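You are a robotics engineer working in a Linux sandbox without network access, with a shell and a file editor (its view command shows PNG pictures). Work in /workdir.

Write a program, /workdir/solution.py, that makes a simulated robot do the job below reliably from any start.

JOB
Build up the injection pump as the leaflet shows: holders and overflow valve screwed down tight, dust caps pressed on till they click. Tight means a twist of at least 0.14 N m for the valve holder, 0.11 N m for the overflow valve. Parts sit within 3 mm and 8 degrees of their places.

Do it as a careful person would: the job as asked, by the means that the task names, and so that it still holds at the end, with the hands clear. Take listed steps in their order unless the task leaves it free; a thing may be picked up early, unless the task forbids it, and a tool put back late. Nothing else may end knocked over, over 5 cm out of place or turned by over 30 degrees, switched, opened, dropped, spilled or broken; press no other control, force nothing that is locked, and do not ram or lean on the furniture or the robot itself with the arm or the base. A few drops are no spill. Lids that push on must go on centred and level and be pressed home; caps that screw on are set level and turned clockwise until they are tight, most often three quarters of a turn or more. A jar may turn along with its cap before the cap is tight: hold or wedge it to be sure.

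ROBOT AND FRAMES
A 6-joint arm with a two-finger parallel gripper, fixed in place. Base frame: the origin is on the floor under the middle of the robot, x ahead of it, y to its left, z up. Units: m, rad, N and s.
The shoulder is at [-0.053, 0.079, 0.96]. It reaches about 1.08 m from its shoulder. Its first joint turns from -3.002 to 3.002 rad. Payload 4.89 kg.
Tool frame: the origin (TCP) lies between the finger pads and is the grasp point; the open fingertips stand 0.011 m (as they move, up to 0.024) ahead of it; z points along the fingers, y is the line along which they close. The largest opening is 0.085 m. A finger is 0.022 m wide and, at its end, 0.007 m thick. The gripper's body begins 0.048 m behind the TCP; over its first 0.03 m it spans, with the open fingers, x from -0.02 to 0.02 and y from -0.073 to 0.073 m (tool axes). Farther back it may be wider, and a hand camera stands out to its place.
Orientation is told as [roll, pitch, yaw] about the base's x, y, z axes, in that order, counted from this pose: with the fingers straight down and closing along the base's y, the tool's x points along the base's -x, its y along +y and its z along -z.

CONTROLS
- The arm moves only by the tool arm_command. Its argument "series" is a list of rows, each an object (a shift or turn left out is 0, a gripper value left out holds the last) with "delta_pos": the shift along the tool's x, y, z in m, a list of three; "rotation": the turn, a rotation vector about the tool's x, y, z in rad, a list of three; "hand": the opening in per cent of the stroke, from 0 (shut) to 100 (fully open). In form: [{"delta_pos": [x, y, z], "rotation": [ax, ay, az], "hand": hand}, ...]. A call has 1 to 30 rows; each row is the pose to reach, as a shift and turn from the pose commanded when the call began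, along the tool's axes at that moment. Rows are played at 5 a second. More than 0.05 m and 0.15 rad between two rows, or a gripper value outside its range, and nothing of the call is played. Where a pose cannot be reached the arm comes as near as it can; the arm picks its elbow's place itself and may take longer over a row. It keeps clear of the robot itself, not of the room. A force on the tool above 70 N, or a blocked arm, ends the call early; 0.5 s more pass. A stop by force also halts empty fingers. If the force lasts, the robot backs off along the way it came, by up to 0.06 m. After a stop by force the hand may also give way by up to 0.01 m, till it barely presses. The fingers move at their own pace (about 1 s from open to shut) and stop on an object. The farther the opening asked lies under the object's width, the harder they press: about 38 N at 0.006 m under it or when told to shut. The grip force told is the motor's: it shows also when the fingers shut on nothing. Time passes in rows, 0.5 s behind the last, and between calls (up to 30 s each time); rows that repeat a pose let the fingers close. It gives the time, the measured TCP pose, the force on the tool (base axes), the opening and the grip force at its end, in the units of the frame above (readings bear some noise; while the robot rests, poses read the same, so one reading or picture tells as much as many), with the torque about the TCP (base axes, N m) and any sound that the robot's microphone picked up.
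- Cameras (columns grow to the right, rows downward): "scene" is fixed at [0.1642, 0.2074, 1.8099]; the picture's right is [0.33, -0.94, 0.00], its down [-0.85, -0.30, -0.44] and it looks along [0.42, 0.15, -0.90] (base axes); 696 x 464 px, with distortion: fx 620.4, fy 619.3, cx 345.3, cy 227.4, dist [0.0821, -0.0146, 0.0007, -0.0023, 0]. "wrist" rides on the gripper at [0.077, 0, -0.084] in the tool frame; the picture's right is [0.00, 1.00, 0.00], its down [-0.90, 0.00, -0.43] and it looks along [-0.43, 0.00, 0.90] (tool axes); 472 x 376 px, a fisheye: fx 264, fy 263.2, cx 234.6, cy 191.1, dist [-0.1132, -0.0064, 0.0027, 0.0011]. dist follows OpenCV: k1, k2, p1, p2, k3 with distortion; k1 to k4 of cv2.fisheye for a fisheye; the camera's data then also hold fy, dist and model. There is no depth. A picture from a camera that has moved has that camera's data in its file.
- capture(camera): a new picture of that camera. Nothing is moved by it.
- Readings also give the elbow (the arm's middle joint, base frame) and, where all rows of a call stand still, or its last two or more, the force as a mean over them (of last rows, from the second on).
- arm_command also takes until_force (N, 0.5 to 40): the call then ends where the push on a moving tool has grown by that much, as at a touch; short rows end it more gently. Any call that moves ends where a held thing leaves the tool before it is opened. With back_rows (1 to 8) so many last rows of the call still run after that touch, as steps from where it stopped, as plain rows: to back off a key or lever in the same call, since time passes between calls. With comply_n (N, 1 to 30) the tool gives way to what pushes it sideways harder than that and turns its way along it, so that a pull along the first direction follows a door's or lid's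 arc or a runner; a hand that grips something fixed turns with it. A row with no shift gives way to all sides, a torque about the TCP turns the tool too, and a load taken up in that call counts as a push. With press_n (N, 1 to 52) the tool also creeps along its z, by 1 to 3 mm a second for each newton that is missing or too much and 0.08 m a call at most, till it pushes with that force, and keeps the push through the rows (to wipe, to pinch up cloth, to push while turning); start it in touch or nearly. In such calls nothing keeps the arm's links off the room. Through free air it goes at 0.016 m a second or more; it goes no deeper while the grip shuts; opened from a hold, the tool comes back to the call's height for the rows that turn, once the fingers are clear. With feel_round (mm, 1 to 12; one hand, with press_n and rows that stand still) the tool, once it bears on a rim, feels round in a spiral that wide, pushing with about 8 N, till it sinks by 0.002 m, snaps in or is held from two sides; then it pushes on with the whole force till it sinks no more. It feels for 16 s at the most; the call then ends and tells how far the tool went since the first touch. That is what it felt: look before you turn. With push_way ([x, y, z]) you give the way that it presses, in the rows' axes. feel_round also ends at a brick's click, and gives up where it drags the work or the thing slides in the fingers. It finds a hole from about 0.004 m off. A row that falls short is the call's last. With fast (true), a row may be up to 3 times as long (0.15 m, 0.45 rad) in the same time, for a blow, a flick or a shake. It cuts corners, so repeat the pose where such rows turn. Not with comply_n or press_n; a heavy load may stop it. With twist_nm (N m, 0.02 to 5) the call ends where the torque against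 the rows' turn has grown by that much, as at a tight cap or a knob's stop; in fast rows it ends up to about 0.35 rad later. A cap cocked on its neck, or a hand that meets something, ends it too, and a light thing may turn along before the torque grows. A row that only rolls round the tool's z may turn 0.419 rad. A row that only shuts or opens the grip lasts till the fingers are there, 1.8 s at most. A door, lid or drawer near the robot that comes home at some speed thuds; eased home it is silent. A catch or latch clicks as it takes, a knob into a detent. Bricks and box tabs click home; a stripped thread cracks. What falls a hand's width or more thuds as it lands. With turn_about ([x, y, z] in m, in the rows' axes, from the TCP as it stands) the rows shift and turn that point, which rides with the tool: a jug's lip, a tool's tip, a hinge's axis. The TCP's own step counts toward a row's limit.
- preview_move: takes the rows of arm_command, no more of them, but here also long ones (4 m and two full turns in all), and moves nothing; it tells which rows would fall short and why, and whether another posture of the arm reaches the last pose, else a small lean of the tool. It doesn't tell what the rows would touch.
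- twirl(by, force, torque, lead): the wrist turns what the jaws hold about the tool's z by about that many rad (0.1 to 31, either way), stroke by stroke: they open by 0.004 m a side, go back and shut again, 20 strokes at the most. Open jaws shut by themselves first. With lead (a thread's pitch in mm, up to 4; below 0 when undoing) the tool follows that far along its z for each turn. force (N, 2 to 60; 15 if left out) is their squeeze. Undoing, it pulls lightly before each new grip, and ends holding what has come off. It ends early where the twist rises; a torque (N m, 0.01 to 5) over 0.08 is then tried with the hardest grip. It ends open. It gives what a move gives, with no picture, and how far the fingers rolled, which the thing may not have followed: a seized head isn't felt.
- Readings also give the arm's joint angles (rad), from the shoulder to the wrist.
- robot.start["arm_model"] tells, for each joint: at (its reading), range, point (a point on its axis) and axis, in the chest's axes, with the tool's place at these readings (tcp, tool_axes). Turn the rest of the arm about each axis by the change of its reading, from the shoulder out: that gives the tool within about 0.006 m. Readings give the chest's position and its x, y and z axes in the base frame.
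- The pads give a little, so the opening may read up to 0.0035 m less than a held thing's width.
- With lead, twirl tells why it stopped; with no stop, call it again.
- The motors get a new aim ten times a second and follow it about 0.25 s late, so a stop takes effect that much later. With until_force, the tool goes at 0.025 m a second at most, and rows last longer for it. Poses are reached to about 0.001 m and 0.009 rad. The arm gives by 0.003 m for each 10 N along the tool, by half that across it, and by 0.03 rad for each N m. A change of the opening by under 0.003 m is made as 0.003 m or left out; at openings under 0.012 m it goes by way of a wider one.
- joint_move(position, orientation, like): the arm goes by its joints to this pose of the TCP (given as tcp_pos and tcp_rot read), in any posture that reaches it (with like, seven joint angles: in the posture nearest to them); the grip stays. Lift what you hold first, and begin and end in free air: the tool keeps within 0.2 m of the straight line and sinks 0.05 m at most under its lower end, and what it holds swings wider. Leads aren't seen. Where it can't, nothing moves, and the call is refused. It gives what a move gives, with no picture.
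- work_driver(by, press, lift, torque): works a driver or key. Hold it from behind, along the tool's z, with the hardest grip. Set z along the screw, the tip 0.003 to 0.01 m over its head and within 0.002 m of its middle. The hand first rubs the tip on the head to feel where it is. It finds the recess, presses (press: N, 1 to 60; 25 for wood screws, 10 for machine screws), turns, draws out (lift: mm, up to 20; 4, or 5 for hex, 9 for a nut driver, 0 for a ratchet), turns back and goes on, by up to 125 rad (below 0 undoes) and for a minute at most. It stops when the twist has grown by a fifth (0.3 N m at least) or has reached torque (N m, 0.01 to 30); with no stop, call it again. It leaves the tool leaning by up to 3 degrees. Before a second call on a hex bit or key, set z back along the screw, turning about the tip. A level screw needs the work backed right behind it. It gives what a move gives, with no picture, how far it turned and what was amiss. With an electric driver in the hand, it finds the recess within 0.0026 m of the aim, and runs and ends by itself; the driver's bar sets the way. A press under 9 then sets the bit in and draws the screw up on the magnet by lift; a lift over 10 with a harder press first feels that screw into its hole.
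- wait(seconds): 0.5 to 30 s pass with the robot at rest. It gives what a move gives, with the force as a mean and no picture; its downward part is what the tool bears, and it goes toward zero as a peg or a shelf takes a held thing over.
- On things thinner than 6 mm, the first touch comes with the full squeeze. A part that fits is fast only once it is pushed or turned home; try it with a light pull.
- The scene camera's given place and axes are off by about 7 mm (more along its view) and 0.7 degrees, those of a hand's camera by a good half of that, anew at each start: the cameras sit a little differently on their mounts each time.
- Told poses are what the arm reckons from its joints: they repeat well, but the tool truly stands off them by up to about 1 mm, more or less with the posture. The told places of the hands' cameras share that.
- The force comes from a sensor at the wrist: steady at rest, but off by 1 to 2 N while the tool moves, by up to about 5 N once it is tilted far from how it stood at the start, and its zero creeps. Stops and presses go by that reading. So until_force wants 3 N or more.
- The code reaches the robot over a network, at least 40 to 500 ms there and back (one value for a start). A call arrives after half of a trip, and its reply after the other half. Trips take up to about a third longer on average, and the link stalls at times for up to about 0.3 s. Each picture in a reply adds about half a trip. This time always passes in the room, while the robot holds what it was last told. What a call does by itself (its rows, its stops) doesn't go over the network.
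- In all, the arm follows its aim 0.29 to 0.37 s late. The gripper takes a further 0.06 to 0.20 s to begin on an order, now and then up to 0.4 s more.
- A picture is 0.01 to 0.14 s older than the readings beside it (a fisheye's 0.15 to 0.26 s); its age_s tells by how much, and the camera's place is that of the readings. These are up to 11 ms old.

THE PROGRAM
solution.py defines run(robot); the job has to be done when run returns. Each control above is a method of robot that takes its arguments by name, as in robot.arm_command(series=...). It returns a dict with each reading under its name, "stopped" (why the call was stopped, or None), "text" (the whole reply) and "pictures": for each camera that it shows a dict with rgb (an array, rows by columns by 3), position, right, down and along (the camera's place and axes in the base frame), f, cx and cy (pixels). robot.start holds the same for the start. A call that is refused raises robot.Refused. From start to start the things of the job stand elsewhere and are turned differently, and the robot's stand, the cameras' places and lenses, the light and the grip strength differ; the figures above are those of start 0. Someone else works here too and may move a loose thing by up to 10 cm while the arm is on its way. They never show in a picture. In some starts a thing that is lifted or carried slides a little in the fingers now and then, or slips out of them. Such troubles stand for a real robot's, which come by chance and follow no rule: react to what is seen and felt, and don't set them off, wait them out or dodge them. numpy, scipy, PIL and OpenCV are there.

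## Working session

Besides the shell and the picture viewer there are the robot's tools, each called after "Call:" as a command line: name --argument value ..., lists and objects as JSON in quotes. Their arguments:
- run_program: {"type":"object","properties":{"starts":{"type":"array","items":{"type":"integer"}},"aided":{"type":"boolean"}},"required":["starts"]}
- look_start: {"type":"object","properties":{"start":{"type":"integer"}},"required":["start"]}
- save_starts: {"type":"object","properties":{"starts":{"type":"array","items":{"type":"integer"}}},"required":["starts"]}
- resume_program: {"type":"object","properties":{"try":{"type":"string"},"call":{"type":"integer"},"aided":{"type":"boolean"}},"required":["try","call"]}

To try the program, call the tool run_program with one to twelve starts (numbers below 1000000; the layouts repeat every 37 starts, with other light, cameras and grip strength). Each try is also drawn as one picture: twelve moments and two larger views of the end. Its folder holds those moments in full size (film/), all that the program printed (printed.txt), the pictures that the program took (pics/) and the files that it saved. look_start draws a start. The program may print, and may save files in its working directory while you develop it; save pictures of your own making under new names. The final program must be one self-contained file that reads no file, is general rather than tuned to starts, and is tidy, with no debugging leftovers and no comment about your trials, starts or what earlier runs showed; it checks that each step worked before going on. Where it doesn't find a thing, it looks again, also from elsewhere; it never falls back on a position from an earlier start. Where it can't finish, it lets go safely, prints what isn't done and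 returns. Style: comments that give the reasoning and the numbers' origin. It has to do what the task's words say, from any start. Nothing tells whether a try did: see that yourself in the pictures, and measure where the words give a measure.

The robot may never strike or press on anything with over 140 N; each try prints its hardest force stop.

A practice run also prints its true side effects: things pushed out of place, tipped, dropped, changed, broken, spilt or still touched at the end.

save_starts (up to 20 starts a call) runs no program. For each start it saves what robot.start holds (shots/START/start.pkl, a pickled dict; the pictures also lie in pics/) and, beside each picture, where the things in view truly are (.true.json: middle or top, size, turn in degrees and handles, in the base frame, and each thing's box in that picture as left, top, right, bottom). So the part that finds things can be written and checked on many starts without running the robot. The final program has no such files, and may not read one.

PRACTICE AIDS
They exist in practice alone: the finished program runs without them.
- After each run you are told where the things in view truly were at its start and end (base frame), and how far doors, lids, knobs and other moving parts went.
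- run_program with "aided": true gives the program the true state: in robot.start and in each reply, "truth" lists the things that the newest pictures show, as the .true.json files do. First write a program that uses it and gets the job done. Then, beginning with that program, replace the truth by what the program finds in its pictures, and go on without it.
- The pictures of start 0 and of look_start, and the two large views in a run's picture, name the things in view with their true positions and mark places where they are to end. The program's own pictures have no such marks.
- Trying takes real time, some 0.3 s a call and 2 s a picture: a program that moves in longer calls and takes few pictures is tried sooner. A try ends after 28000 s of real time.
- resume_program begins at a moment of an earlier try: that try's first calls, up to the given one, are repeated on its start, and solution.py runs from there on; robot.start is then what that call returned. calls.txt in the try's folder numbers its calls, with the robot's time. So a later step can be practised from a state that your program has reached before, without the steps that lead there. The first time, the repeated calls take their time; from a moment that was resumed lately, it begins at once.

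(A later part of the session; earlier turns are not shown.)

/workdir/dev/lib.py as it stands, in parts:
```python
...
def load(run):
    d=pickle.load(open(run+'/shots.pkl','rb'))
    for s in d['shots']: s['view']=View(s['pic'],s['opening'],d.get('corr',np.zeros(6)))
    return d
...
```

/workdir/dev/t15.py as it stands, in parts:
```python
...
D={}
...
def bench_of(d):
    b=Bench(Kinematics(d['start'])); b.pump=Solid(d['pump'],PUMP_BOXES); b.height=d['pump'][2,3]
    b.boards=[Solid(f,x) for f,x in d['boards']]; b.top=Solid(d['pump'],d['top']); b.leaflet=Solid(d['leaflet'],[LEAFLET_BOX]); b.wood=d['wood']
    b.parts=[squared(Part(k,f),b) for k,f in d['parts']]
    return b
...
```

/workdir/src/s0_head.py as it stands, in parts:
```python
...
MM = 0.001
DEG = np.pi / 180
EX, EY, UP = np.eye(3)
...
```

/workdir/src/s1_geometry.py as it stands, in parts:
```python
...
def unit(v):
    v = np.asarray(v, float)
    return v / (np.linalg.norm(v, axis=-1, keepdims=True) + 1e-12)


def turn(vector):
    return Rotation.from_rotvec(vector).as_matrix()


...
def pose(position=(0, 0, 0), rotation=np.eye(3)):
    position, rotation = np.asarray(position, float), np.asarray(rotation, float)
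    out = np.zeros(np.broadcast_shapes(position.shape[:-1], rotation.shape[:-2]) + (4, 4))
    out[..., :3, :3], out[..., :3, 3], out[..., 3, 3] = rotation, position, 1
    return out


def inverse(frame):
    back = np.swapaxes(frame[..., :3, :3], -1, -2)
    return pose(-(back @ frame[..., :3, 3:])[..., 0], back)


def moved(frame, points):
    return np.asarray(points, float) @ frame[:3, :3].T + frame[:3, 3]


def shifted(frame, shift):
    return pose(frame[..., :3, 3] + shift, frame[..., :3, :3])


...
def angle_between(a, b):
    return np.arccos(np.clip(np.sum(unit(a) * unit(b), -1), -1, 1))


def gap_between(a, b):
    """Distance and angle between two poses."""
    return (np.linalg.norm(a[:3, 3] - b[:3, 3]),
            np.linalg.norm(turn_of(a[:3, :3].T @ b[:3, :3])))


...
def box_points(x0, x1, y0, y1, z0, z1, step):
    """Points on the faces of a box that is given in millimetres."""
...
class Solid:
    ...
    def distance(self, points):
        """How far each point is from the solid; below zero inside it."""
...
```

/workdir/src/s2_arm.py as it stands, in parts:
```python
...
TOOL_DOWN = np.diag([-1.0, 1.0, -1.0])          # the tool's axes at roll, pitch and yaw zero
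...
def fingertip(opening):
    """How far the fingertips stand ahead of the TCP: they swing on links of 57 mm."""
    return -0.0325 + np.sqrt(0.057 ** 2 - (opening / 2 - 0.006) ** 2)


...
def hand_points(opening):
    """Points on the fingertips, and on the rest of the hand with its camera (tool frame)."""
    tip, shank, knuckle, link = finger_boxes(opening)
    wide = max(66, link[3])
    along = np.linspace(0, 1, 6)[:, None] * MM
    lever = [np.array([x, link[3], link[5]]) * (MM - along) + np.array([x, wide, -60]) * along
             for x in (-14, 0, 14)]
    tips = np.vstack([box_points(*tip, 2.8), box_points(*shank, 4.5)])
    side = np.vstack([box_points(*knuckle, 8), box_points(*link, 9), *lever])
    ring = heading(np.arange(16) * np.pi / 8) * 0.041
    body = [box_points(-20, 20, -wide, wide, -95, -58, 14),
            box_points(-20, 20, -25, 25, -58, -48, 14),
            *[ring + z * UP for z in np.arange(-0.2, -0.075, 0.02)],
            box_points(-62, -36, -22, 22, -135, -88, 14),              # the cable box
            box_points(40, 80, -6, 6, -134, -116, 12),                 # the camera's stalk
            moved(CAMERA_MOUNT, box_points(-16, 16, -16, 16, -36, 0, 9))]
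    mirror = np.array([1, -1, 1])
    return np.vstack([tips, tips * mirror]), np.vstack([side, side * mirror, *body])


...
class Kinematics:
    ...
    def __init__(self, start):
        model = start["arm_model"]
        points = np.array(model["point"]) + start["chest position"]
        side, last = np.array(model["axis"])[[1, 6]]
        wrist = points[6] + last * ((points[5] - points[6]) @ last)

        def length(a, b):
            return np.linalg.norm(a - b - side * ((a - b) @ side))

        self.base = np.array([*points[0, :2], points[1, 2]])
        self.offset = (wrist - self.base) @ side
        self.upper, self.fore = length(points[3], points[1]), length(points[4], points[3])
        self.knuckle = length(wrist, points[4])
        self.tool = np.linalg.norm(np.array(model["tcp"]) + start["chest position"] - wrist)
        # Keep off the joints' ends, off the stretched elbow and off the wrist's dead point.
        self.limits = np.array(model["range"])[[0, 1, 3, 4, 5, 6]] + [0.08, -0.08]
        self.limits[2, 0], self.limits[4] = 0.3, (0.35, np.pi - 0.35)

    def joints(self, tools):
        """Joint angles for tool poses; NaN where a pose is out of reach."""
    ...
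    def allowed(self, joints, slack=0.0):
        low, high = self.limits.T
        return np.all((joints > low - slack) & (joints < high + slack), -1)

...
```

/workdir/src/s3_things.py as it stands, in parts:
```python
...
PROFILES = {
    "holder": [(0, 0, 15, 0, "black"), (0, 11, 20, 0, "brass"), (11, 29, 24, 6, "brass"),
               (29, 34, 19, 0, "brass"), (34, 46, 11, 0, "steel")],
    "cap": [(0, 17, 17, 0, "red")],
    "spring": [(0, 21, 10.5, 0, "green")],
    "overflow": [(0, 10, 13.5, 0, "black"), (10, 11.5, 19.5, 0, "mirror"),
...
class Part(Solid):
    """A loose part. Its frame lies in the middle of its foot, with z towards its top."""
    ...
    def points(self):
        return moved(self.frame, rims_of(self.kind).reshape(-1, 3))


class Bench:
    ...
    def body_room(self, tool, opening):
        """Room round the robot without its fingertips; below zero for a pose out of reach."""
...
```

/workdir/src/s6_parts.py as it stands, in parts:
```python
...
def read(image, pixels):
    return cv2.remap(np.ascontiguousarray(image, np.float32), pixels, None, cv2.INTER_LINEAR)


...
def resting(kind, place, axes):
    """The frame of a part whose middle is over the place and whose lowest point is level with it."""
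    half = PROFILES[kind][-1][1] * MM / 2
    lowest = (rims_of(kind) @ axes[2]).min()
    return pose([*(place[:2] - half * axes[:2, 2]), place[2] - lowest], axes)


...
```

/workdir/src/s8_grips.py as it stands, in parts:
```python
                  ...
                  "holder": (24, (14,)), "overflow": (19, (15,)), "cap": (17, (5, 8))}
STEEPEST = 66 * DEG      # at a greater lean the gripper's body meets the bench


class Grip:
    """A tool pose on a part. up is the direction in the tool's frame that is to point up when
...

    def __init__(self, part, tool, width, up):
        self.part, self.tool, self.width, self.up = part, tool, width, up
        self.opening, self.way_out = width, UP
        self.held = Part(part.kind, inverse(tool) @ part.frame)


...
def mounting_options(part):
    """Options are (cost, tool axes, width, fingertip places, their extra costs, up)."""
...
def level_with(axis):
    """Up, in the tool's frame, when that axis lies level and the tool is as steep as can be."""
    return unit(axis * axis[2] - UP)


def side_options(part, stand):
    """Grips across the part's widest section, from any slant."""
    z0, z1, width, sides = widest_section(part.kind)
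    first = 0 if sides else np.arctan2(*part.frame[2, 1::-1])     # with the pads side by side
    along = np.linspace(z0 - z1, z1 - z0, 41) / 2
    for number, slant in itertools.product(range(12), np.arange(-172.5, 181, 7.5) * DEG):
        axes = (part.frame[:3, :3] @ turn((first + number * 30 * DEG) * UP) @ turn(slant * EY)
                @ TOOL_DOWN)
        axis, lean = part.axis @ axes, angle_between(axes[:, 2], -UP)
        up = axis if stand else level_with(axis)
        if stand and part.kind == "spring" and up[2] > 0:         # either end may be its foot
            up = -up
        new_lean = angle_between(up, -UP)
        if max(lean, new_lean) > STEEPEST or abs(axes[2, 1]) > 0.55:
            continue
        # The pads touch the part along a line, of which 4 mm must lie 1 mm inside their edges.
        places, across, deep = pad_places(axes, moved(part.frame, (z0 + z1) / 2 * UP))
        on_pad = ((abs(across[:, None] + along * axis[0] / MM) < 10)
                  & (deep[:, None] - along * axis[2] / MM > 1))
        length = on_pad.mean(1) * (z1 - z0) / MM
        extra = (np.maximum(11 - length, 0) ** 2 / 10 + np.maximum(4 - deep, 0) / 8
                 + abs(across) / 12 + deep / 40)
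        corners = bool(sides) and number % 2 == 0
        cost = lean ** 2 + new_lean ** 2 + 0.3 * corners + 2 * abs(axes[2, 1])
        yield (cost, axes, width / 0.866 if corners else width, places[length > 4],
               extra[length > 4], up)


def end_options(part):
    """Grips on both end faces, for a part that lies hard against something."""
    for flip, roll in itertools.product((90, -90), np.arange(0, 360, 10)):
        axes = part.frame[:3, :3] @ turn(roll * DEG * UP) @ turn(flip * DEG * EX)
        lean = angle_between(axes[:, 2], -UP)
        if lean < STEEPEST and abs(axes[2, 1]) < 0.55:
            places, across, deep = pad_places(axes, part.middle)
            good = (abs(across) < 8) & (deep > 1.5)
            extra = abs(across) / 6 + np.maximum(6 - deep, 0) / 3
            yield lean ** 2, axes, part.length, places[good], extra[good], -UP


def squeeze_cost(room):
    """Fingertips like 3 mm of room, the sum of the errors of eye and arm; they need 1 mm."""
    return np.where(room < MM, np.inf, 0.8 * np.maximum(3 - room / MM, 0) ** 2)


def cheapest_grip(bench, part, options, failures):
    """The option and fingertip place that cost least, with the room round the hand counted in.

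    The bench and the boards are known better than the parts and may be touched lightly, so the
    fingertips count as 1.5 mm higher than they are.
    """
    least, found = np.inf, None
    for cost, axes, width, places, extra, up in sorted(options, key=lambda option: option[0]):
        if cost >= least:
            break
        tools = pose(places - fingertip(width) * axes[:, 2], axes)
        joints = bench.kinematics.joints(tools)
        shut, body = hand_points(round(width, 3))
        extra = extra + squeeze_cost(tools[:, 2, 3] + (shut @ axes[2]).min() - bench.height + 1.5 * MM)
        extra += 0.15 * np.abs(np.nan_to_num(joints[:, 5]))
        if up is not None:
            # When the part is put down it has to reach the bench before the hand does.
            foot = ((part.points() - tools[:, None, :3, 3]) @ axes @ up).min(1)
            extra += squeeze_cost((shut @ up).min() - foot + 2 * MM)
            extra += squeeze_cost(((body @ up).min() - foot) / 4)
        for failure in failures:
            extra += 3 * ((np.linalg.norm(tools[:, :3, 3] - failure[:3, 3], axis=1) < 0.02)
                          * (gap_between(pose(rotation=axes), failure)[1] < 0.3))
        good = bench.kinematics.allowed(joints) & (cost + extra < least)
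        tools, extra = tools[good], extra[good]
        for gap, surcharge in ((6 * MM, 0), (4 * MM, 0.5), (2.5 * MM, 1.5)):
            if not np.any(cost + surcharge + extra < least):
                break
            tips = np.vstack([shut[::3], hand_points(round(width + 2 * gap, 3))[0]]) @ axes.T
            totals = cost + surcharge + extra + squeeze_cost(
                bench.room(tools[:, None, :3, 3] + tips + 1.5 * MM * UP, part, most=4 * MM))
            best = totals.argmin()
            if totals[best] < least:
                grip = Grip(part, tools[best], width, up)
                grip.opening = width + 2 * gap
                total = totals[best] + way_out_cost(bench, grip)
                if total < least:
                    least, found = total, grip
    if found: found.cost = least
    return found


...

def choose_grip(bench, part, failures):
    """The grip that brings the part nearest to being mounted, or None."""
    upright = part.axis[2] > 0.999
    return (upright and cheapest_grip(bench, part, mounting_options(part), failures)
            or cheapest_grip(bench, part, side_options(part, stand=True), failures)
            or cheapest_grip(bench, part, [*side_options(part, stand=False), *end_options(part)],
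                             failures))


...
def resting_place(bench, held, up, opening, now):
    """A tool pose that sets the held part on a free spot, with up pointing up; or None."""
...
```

```bash
cd /workdir && python3 - <<'E'
def sub(f,a,b):
    s=open(f).read(); assert s.count(a)==1,(f,a,s.count(a)); open(f,'w').write(s.replace(a,b))
f='src/s8_grips.py'
sub('src/s2_arm.py','self.limits[2, 0], self.limits[4] = 0.3,','self.limits[2, 0], self.limits[4] = 0.18,')
sub(f,'''    for number, slant in itertools.product(range(12), np.arange(-172.5, 181, 7.5) * DEG):
        axes = (part.frame[:3, :3] @ turn((first + number * 30 * DEG) * UP) @ turn(slant * EY)
                @ TOOL_DOWN)
        axis, lean = part.axis @ axes, angle_between(axes[:, 2], -UP)
        up = axis if stand else level_with(axis)
        if stand and part.kind == "spring" and up[2] > 0:         # either end may be its foot
            up = -up
        new_lean = angle_between(up, -UP)
        if max(lean, new_lean) > STEEPEST or abs(axes[2, 1]) > 0.55:
            continue
''','''    spins, slants = np.arange(0, 360, 30 if sides else 7.5), np.arange(-172.5, 181, 7.5)
    slanted = turn(slants[:, None] * DEG * EY) @ TOOL_DOWN
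    for spin, axes in ((spin, axes) for spin in spins
                       for axes in part.frame[:3, :3] @ turn((first + spin * DEG) * UP) @ slanted):
        if -axes[2, 2] < np.cos(STEEPEST) or abs(axes[2, 1]) > 0.55:
            continue
        axis = part.axis @ axes
        up = axis if stand else level_with(axis)
        if stand and part.kind == "spring" and up[2] > 0:         # either end may be its foot
            up = -up
        lean, new_lean = angle_between(axes[:, 2], -UP), angle_between(up, -UP)
        if new_lean > STEEPEST:
            continue
''')
sub(f,'''        corners = bool(sides) and number % 2 == 0
        cost = lean ** 2 + new_lean ** 2 + 0.3 * corners + 2 * abs(axes[2, 1])
''','''        corners = bool(sides) and spin % 60 == 0
        cost = (lean ** 2 + new_lean ** 2 + 0.3 * corners + 2 * abs(axes[2, 1])
                + (STANDING if stand else LAYING))
''')
sub(f,'''            yield lean ** 2, axes, part.length, places[good], extra[good], -UP
''','''            yield LAYING + 2 + lean ** 2, axes, part.length, places[good], extra[good], -UP
''')
sub(f,'''gripper's body meets the bench
''','''gripper's body meets the bench
STANDING, LAYING = 3, 7  # what the extra handling costs, against the costs of a tight fit
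''')
sub(f,'''        extra += 0.15 * np.abs(np.nan_to_num(joints[:, 5]))
''','''        extra += np.nan_to_num(0.15 * np.abs(joints[:, 5]) + 6 * np.maximum(0.45 - joints[:, 2], 0))
''')
sub(f,'''    upright = part.axis[2] > 0.999
    return (upright and cheapest_grip(bench, part, mounting_options(part), failures)
            or cheapest_grip(bench, part, side_options(part, stand=True), failures)
            or cheapest_grip(bench, part, [*side_options(part, stand=False), *end_options(part)],
                             failures))
''','''    options = [*side_options(part, stand=True), *side_options(part, stand=False),
               *end_options(part), *(mounting_options(part) if part.axis[2] > 0.999 else [])]
    return cheapest_grip(bench, part, options, failures)
''')
E
export OMP_NUM_THREADS=1 OPENBLAS_NUM_THREADS=1; (python3 dev/t15.py 0 >/tmp/o0 2>&1 & python3 dev/t15.py 1 >/tmp/o1 2>&1; wait); cat /tmp/o0 /tmp/o1
```

```text
start1 5s v0:S3.1/8d8 s0:S3.2/15d15 h90:L7.6/0d0 h90:S4.8/45u45 h90:L7.4/0d0 h90:S6.0/60u30 o90:S5.1/45u45 c90:L7.2/15d15 c90:L7.5/0d0 c90:L7.1/0d0
start0 5s s90:L7.6/0d0 s0:S3.1/8d8 h90:S4.7/45u45 h90:S4.7/45d45 h90:S5.1/45u45 h90:S4.7/45u45 o90:S6.8/53u38 c90:L9.9/0d0
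start11 9s h90:S4.8/45u45 h90:E12.6/50u0 h90:E9.2/20d0 h90:S5.2/45d45 o76:S4.7/39u38 c90:S6.8/30d60
start15 4s v0:S3.7/15d15 v90:L7.5/8d8 h90:S4.8/45u45 h90:S4.8/38d53 h90:L8.6/8d8 h90:L8.8/0d0 o128:L7.7/23u15
start2 15s s0:S3.4/15d15 h111:L7.6/14d8 h90:S4.8/38d53 h90:S6.6/52u45 h90:L13.5/30d30 o90:S5.0/30d60
start4 8s v0:S3.3/15d15 s0:S7.7/53u53 s0:S3.2/15d15 s0:S3.1/8d8 h90:S5.1/38d53 h90:L9.0/0d0 h90:S5.1/45u45 h90:S4.9/45u45 o114:L7.5/9u15
start8 7s v90:L8.6/15d0 s0:S3.1/8d8 h90:S4.8/38d53 h90:L7.4/0d0 h90:S5.1/45d45 h90:S4.7/45u45 o90:S5.1/45u45 c90:L7.5/15d15
start5 6s s0:S5.1/38d38 s0:S3.6/23d23 h81:S5.1/44u38 h90:L9.2/0d0 h90:S4.9/38d53 h90:L7.5/0d0 o90:E9.2/10d0
start10 3s v90:L7.2/0d0 h90:S5.1/38d53 h90:S5.2/30d60 h90:S4.8/45u45 h90:S4.7/45u45 o90:S5.0/30d60
start13 8s v90:L7.2/0d0 s0:S3.4/15u15 h90:S4.9/45u45 h90:S4.7/45u45 h90:S4.9/45u45 h90:S4.7/38d53 o90:E13.9/20d0
start16 4s h114:L7.7/9d15 h90:S4.9/38d53 h90:L7.6/0d0 h90:S4.8/38d53 o90:S5.2/38u53
start3 8s v0:S3.3/15d15 v0:S3.1/8d8 h90:S4.7/38d53 h90:L7.5/0d0 h90:S4.7/45u45 h90:E9.4/30d0 o90:S5.1/45u45
start7 22s v0:S3.6/15u15 v0:S3.3/15d15 h90:S4.8/45u45 h90:L8.3/23d23 h90:S6.4/30d60 h90:S4.6/45u45 o90:S5.9/30d60 c:D2.3
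start9 12s v0:S4.4/30d30 s0:NONE(5s) h90:S4.7/45u45 h90:S4.8/45u45 h90:S8.5/47d53 h90:E9.8/30d0 o90:S5.2/45u45
```

```bash
cd /workdir && cat > dev/t17.py <<'E'
exec(open('/workdir/dev/t15.py').read().split("if __name__")[0])
for r,rr in (('runs/007_start9',1.021),):
    b=bench_of(D[r]); K=b.kinematics; print('base in pump frame',moved(inverse(b.pump.frame),K.base))
    p=[p for p in b.parts if abs(np.linalg.norm((p.middle-K.base)[:2])-rr)<0.001][0]
    res=[]
    for cost,axes,w,places,extra,up in side_options(p,True):
        T=pose(places-fingertip(w)*axes[:,2],axes); J=K.joints(T); ok=K.allowed(J)
        for t,j,e in list(zip(T[ok],J[ok],extra[ok]))[::5]:
            res.append((b.body_room(t,0.018),t,j,e))
    res.sort(key=lambda x:-x[0]); seen=set()
    for room,T,j,e in res:
        key=tuple(T[:3,:3].round(2).ravel())
        if key in seen: continue
        seen.add(key); body=moved(T,hand_points(0.018)[1]); d=b.pump.distance(body)
        print('%.0f'%(room*1000),round(angle_between(T[:3,2],-UP)/DEG),'u' if T[2,0]>0 else 'd',j.round(2),'%.1f'%e,(hand_points(0.018)[1][d.argmin()]*1000).round(),(moved(inverse(b.pump.frame),body[d.argmin()])*1000).round())
        if len(seen)>12: break
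E
python3 dev/t17.py | head -70; python3 - <<'E'
import json,glob,numpy as np
out=[]
for s in range(37):
    T={}
    for f in glob.glob(f'/workdir/shots/{s}/pics/*.true.json'):
        t=json.load(open(f)); 
        for x in t['things']: T[(x['name'],*x['centre'])]=x
    far=[(x['name'].split()[-1][:3],round(float(np.hypot(x['centre'][0]-.06,x['centre'][1])),2),x['tilt']) for x in T.values() if np.hypot(x['centre'][0]-.06,x['centre'][1])>0.99]
    if far: out.append(f'{s}:{far}')
print(' '.join(out))
E
```

```text
base in pump frame [ 0.3207 -0.8009  0.2197]
1 53 u [ 0.64  1.53  0.38  2.67  2.15 -2.61] 5.0 [ 20.  66. -58.] [-163.   -1.   76.]
-0 45 u [ 0.62  1.5   0.36  2.49  2.07 -2.56] 4.5 [ 20.  66. -58.] [-162.    7.   83.]
-0 45 d [0.62 1.5  0.36 2.49 2.07 0.58] 4.5 [-20. -66. -58.] [-162.    7.   83.]
-1 53 d [0.63 1.56 0.31 2.62 2.15 0.52] 1.2 [-20. -66. -58.] [-161.    9.   84.]
-2 38 d [0.6  1.53 0.23 2.28 1.99 0.62] 5.0 [-20. -66. -58.] [-160.   16.   78.]
-2 38 u [ 0.6   1.53  0.23  2.28  1.99 -2.52] 4.4 [ 20.  66. -58.] [-160.   16.   82.]
-7 60 u [ 0.62  1.52  0.5   2.97  2.1  -2.8 ] 5.6 [ 20.  66. -58.] [-155.    5.   79.]
-7 53 u [ 0.61  1.46  0.55  2.83  2.04 -2.74] 5.0 [ 20.  66. -58.] [-155.    7.   76.]
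-7 53 d [0.61 1.46 0.55 2.83 2.04 0.4 ] 5.0 [-20. -66. -58.] [-155.    7.   76.]
-8 45 d [0.6  1.43 0.52 2.64 1.98 0.45] 4.5 [-20. -66. -58.] [-154.   15.   83.]
-8 45 u [ 0.6   1.43  0.52  2.64  1.98 -2.69] 4.5 [ 20.  66. -58.] [-154.   15.   83.]
-8 38 u [ 0.58  1.44  0.43  2.44  1.91 -2.66] 5.8 [ 20.  66. -58.] [-154.   23.   83.]
-8 60 u [ 0.65  1.61  0.28  2.79  2.22 -2.68] 5.6 [ 20.  66. -58.] [-164.   -3.   79.]
5:[('spr', 1.0, 0), ('spr', 1.05, 0)] 9:[('val', 1.02, 0), ('spr', 1.02, 0)] 24:[('spr', 1.0, 0)] 25:[('spr', 1.0, 0)]
```

```bash
cd /workdir && python3 - <<'E'
def sub(f,a,b):
    s=open(f).read(); assert s.count(a)==1,(f,a,s.count(a)); open(f,'w').write(s.replace(a,b))
f='src/s2_arm.py'
sub(f,'''    wide = max(66, link[3])
''','''    wide = max(65, link[3])
''')
sub(f,'np.array([x, wide, -60]) * along','np.array([x, wide, -63]) * along')
sub(f,'''    body = [box_points(-20, 20, -wide, wide, -95, -58, 14),
            box_points(-20, 20, -25, 25, -58, -48, 14),
''','''    body = [box_points(-14, 14, -wide, wide, -95, -63, 14),
            box_points(-20, 20, -25, 25, -63, -48, 14),
''')
f='src/s8_grips.py'
sub(f,'STANDING, LAYING = 3, 7 ','STANDING, LAYING = 3, 9 ')
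sub(f,'extra = (np.maximum(11 - length, 0) ** 2 / 10 + np.maximum(4 - deep, 0) / 8\n                 + abs(across) / 12 + deep / 40)','extra = (np.maximum(10 - length, 0) ** 2 / 10 + np.maximum(3 - deep, 0) / 8\n                 + abs(across) / 12 + deep / 40)')
s=open(f).read()
i=s.index('def cheapest_grip'); j=s.index('def choose_grip')
s=s[:i]+'''def cheapest_grip(bench, part, options, failures):
    """The option and fingertip place that cost least, with the room round the hand counted in."""
    least, found = np.inf, None
    for cost, axes, width, places, extra, up in sorted(options, key=lambda option: option[0]):
        if cost >= least:
            break
        tools = pose(places - fingertip(width) * axes[:, 2], axes)
        joints = bench.kinematics.joints(tools)
        shut, body = hand_points(round(width, 3))
        # A middling wrist and a bent elbow move best.
        costs = cost + extra + 0.15 * abs(joints[:, 5]) + 6 * np.maximum(0.45 - joints[:, 2], 0)
        if up is not None:
            # Put down, the part should reach the bench first, or at least come within 2 mm of it.
            foot = ((part.points() - tools[:, None, :3, 3]) @ axes @ up).min(1)
            costs += squeeze_cost(((shut @ up).min() - foot + 4 * MM) * 0.55)
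            costs += squeeze_cost(((body @ up).min() - foot) / 3)
        for failure in failures:
            if gap_between(pose(rotation=axes), failure)[1] < 0.3:
                costs += 2 * (np.linalg.norm(tools[:, :3, 3] - failure[:3, 3], axis=1) < 0.02)
        good = (bench.kinematics.allowed(joints)
                & (tools[:, 2, 3] + (shut @ axes[2]).min() > bench.height))
        for gap, surcharge in ((6 * MM, 0), (4 * MM, 0.5), (2.5 * MM, 1.5)):
            good &= costs + surcharge < least
            if not good.any():
                break
            # Heights are known best, and a light touch from above is harmless: hence the 1.5 mm.
            tips = np.vstack([shut[::3], hand_points(round(width + 2 * gap, 3))[0]]) @ axes.T
            room = bench.room(tools[good, None, :3, 3] + tips + 1.5 * MM * UP, part, most=4 * MM)
            totals = costs[good] + surcharge + squeeze_cost(room)
            for index in np.argsort(totals)[::8]:
                if totals[index] < least:
                    grip = Grip(part, tools[good][index], width, width + 2 * gap, up)
                    total = totals[index] + way_out_cost(bench, grip)
                    if total < least:
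                        least, found = total, grip
    if found: found.cost = least
    return found


def way_out_cost(bench, grip):
    """Choose the way to and from the part: straight up if that is free, else along the fingers."""
    cost = squeeze_cost(bench.body_room(grip.tool, grip.opening) / 3)
    tips = hand_points(round(grip.opening, 3))[0]
    for way in (UP, unit(UP - grip.tool[:3, 2]), -grip.tool[:3, 2]) if cost < np.inf else ():
        path = [shifted(grip.tool, way * back) for back in np.array([6, 14, 24, 35, 50]) * MM]
        if all(bench.room(moved(tool, tips), grip.part) > MM
               and bench.body_room(tool, grip.opening) > 3 * MM for tool in path):
            grip.way_out = way
            return cost
    return np.inf


'''+s[j:]
s=s.replace('''    def __init__(self, part, tool, width, up):
        self.part, self.tool, self.width, self.up = part, tool, width, up
        self.opening, self.way_out = width, UP
''','''    def __init__(self, part, tool, width, opening, up):
        self.part, self.tool, self.width, self.opening, self.up = part, tool, width, opening, up
        self.way_out = UP
''')
open(f,'w').write(s)
E
cat > dev/t18.py <<'E'
exec(open('/workdir/dev/t15.py').read().split("if __name__")[0])
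b=bench_of(D['runs/007_start0']); b.boards=[]
for kind in PROFILES:
    out=[]
    for tilt in (90,180):
      for yaw in range(0,360,45) if tilt==90 else (0,):
        p=Part(kind,resting(kind,[0.56,0.3,b.height],turn(yaw*DEG*UP)@turn(tilt*DEG*EY))); b.parts=[p]
        g=choose_grip(b,p,[]); mode='S' if abs(g.held.axis@g.up)>0.9 else 'L'
        shut=hand_points(round(g.width,3))[0]
        rp=resting_place(b,g.held,g.up,g.width+0.01,g.tool)
        out.append(f'{mode}{g.cost:.1f}/{angle_between(g.tool[:3,2],-UP)/DEG:.0f}{"u" if g.tool[2,0]>0 else "d"}{angle_between(g.up,-UP)/DEG:.0f}({(moved(g.tool,shut)[:,2].min()-b.height)*1000:.1f},{((shut@g.up).min()-(g.held.points()@g.up).min())*1000:.1f})'+('!' if rp is None else ''))
    print(kind,*out)
E
export OMP_NUM_THREADS=1 OPENBLAS_NUM_THREADS=1; python3 dev/t18.py; (python3 dev/t15.py 0 >/tmp/o0 2>&1 & python3 dev/t15.py 1 >/tmp/o1 2>&1; wait); cat /tmp/o0 /tmp/o1
```

```text
holder S6.5/38u53(4.5,7.5) S4.6/45u45(2.1,10.1) S5.0/45d45(2.1,10.1) S4.8/45d45(2.1,10.1) S4.7/45d45(2.1,10.1) S4.7/45d45(2.1,10.1) S4.8/45u45(2.1,10.1) S4.7/45u45(2.1,10.1) L10.3/45d45(16.1,4.0)
cap L9.1/0d0(5.5,5.5) S5.8/45u45(0.7,0.7) S5.9/30d60(0.9,0.6) S5.7/60u30(0.6,0.9) S5.7/30d60(0.9,0.6) S5.7/30d60(0.9,0.6) S5.7/60u30(0.6,0.9) S5.8/45u45(0.7,0.7) L11.6/60u30(0.6,0.9)
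spring S6.6/30d60(0.6,1.5) S6.7/30d60(0.6,1.5) S6.6/60u30(0.6,3.4) S6.6/60u30(0.6,3.4) S6.6/30d60(0.6,1.5) S6.7/30d60(0.6,1.5) S6.6/60u30(0.6,3.4) S6.6/60u30(0.6,3.4) S3.1/0d0(7.5,7.5)
overflow L9.4/0d0(6.8,6.8) S4.7/38u53(0.7,11.7) S4.8/38u53(0.7,11.7) S4.9/38u53(0.7,11.7) S4.8/38d53(1.5,12.3) S4.8/38d53(1.5,12.3) S4.9/38u53(0.7,11.7) S4.8/38u53(0.7,11.7) L10.4/45d45(5.9,1.1)
valve L9.1/0d0(4.4,4.4) S7.5/30d60(0.7,0.6) S7.4/30d60(0.7,0.6) S6.8/60u30(2.2,0.0) S7.2/30d60(0.7,0.6) S7.2/30d60(0.7,0.6) S6.8/60u30(2.2,0.0) S7.0/53u38(0.7,-0.2) L10.8/45d45(8.6,1.0)
start1 5s v0:S3.1/8d8 s0:S3.2/15d15 h90:L9.6/0d0 h90:S4.7/45u45 h90:L9.4/0d0 h90:S5.7/45u45 o90:S4.9/38u53 c90:L9.2/15d15 c90:L9.4/0d0 c90:S6.2/30d60
start0 5s s90:S7.2/60u30 s0:S3.1/8d8 h90:S4.6/45u45 h90:S4.7/45d45 h90:S5.1/45u45 h90:S4.7/45u45 o90:S6.1/53u38 c90:L11.8/15d0
start11 7s h90:S4.7/45u45 h90:L14.1/30u0 h90:E11.1/10d0 h90:S5.2/45d45 o76:S4.6/39u38 c90:S5.8/30d60
start15 3s v0:S3.7/15d15 v90:L9.4/8d8 h90:S4.7/45u45 h90:S4.8/38d53 h90:L10.1/8d8 h90:L10.3/0d0 o128:L9.6/23u15
start2 12s s0:S3.4/15d15 h111:S6.4/59u53 h90:S4.8/38d53 h90:S6.2/58u38 h90:L13.2/30d30 o90:S4.9/38d53
start4 5s v0:S3.2/15d15 s0:S6.6/45d45 s:D1.6 s0:S3.1/8d8 h90:S4.9/38u53 h90:L10.4/0d0 h90:S4.9/45u45 h90:S4.8/45d45 o114:L9.5/9u15
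start8 4s v90:L9.5/8d0 s:D2.4 h90:S4.8/45d45 h90:S6.4/38u53 h90:S5.0/45d45 h90:S4.7/45u45 o90:S4.8/38u53 c90:L9.4/15d15
start5 5s s0:S4.5/38d38 s0:S3.6/23d23 h81:S5.1/44u38 h90:L10.6/0d0 h90:S4.9/38d53 h90:S6.1/38u53 o90:E11.2/0u0
start10 3s v90:L9.2/0d0 h90:S4.9/38d53 h90:S4.9/38u53 h90:S4.6/45u45 h90:S4.7/45u45 o90:S4.9/30d60
start13 6s v90:L9.1/0d0 s0:S3.2/8u8 h90:S4.8/45u45 h90:S4.7/45u45 h90:S4.8/45u45 h90:S4.6/38d53 o90:E15.9/20d0
start16 3s h114:S9.6/62u53 h90:S4.8/45d45 h90:L9.6/0d0 h90:S4.8/45d45 o90:S4.9/38u53
start3 9s v0:S3.2/15d15 v0:S3.1/8d8 h90:S4.6/45d45 h90:L9.5/0d0 h90:S4.7/45u45 h90:E11.3/30d0 o90:S4.9/38u53
start7 5s v:D1.7 v:D2.9 h90:S4.7/45u45 h90:L9.8/23d23 h90:S5.8/30d60 h90:S4.6/45u45 o90:S5.8/30d60 c:D1.3
start9 14s v0:S4.2/30d30 s0:S11.8/53u53 h90:S4.6/45u45 h90:S4.6/45u45 h90:S7.1/47u53 h90:E11.7/30d0 o90:S5.0/38u53
```

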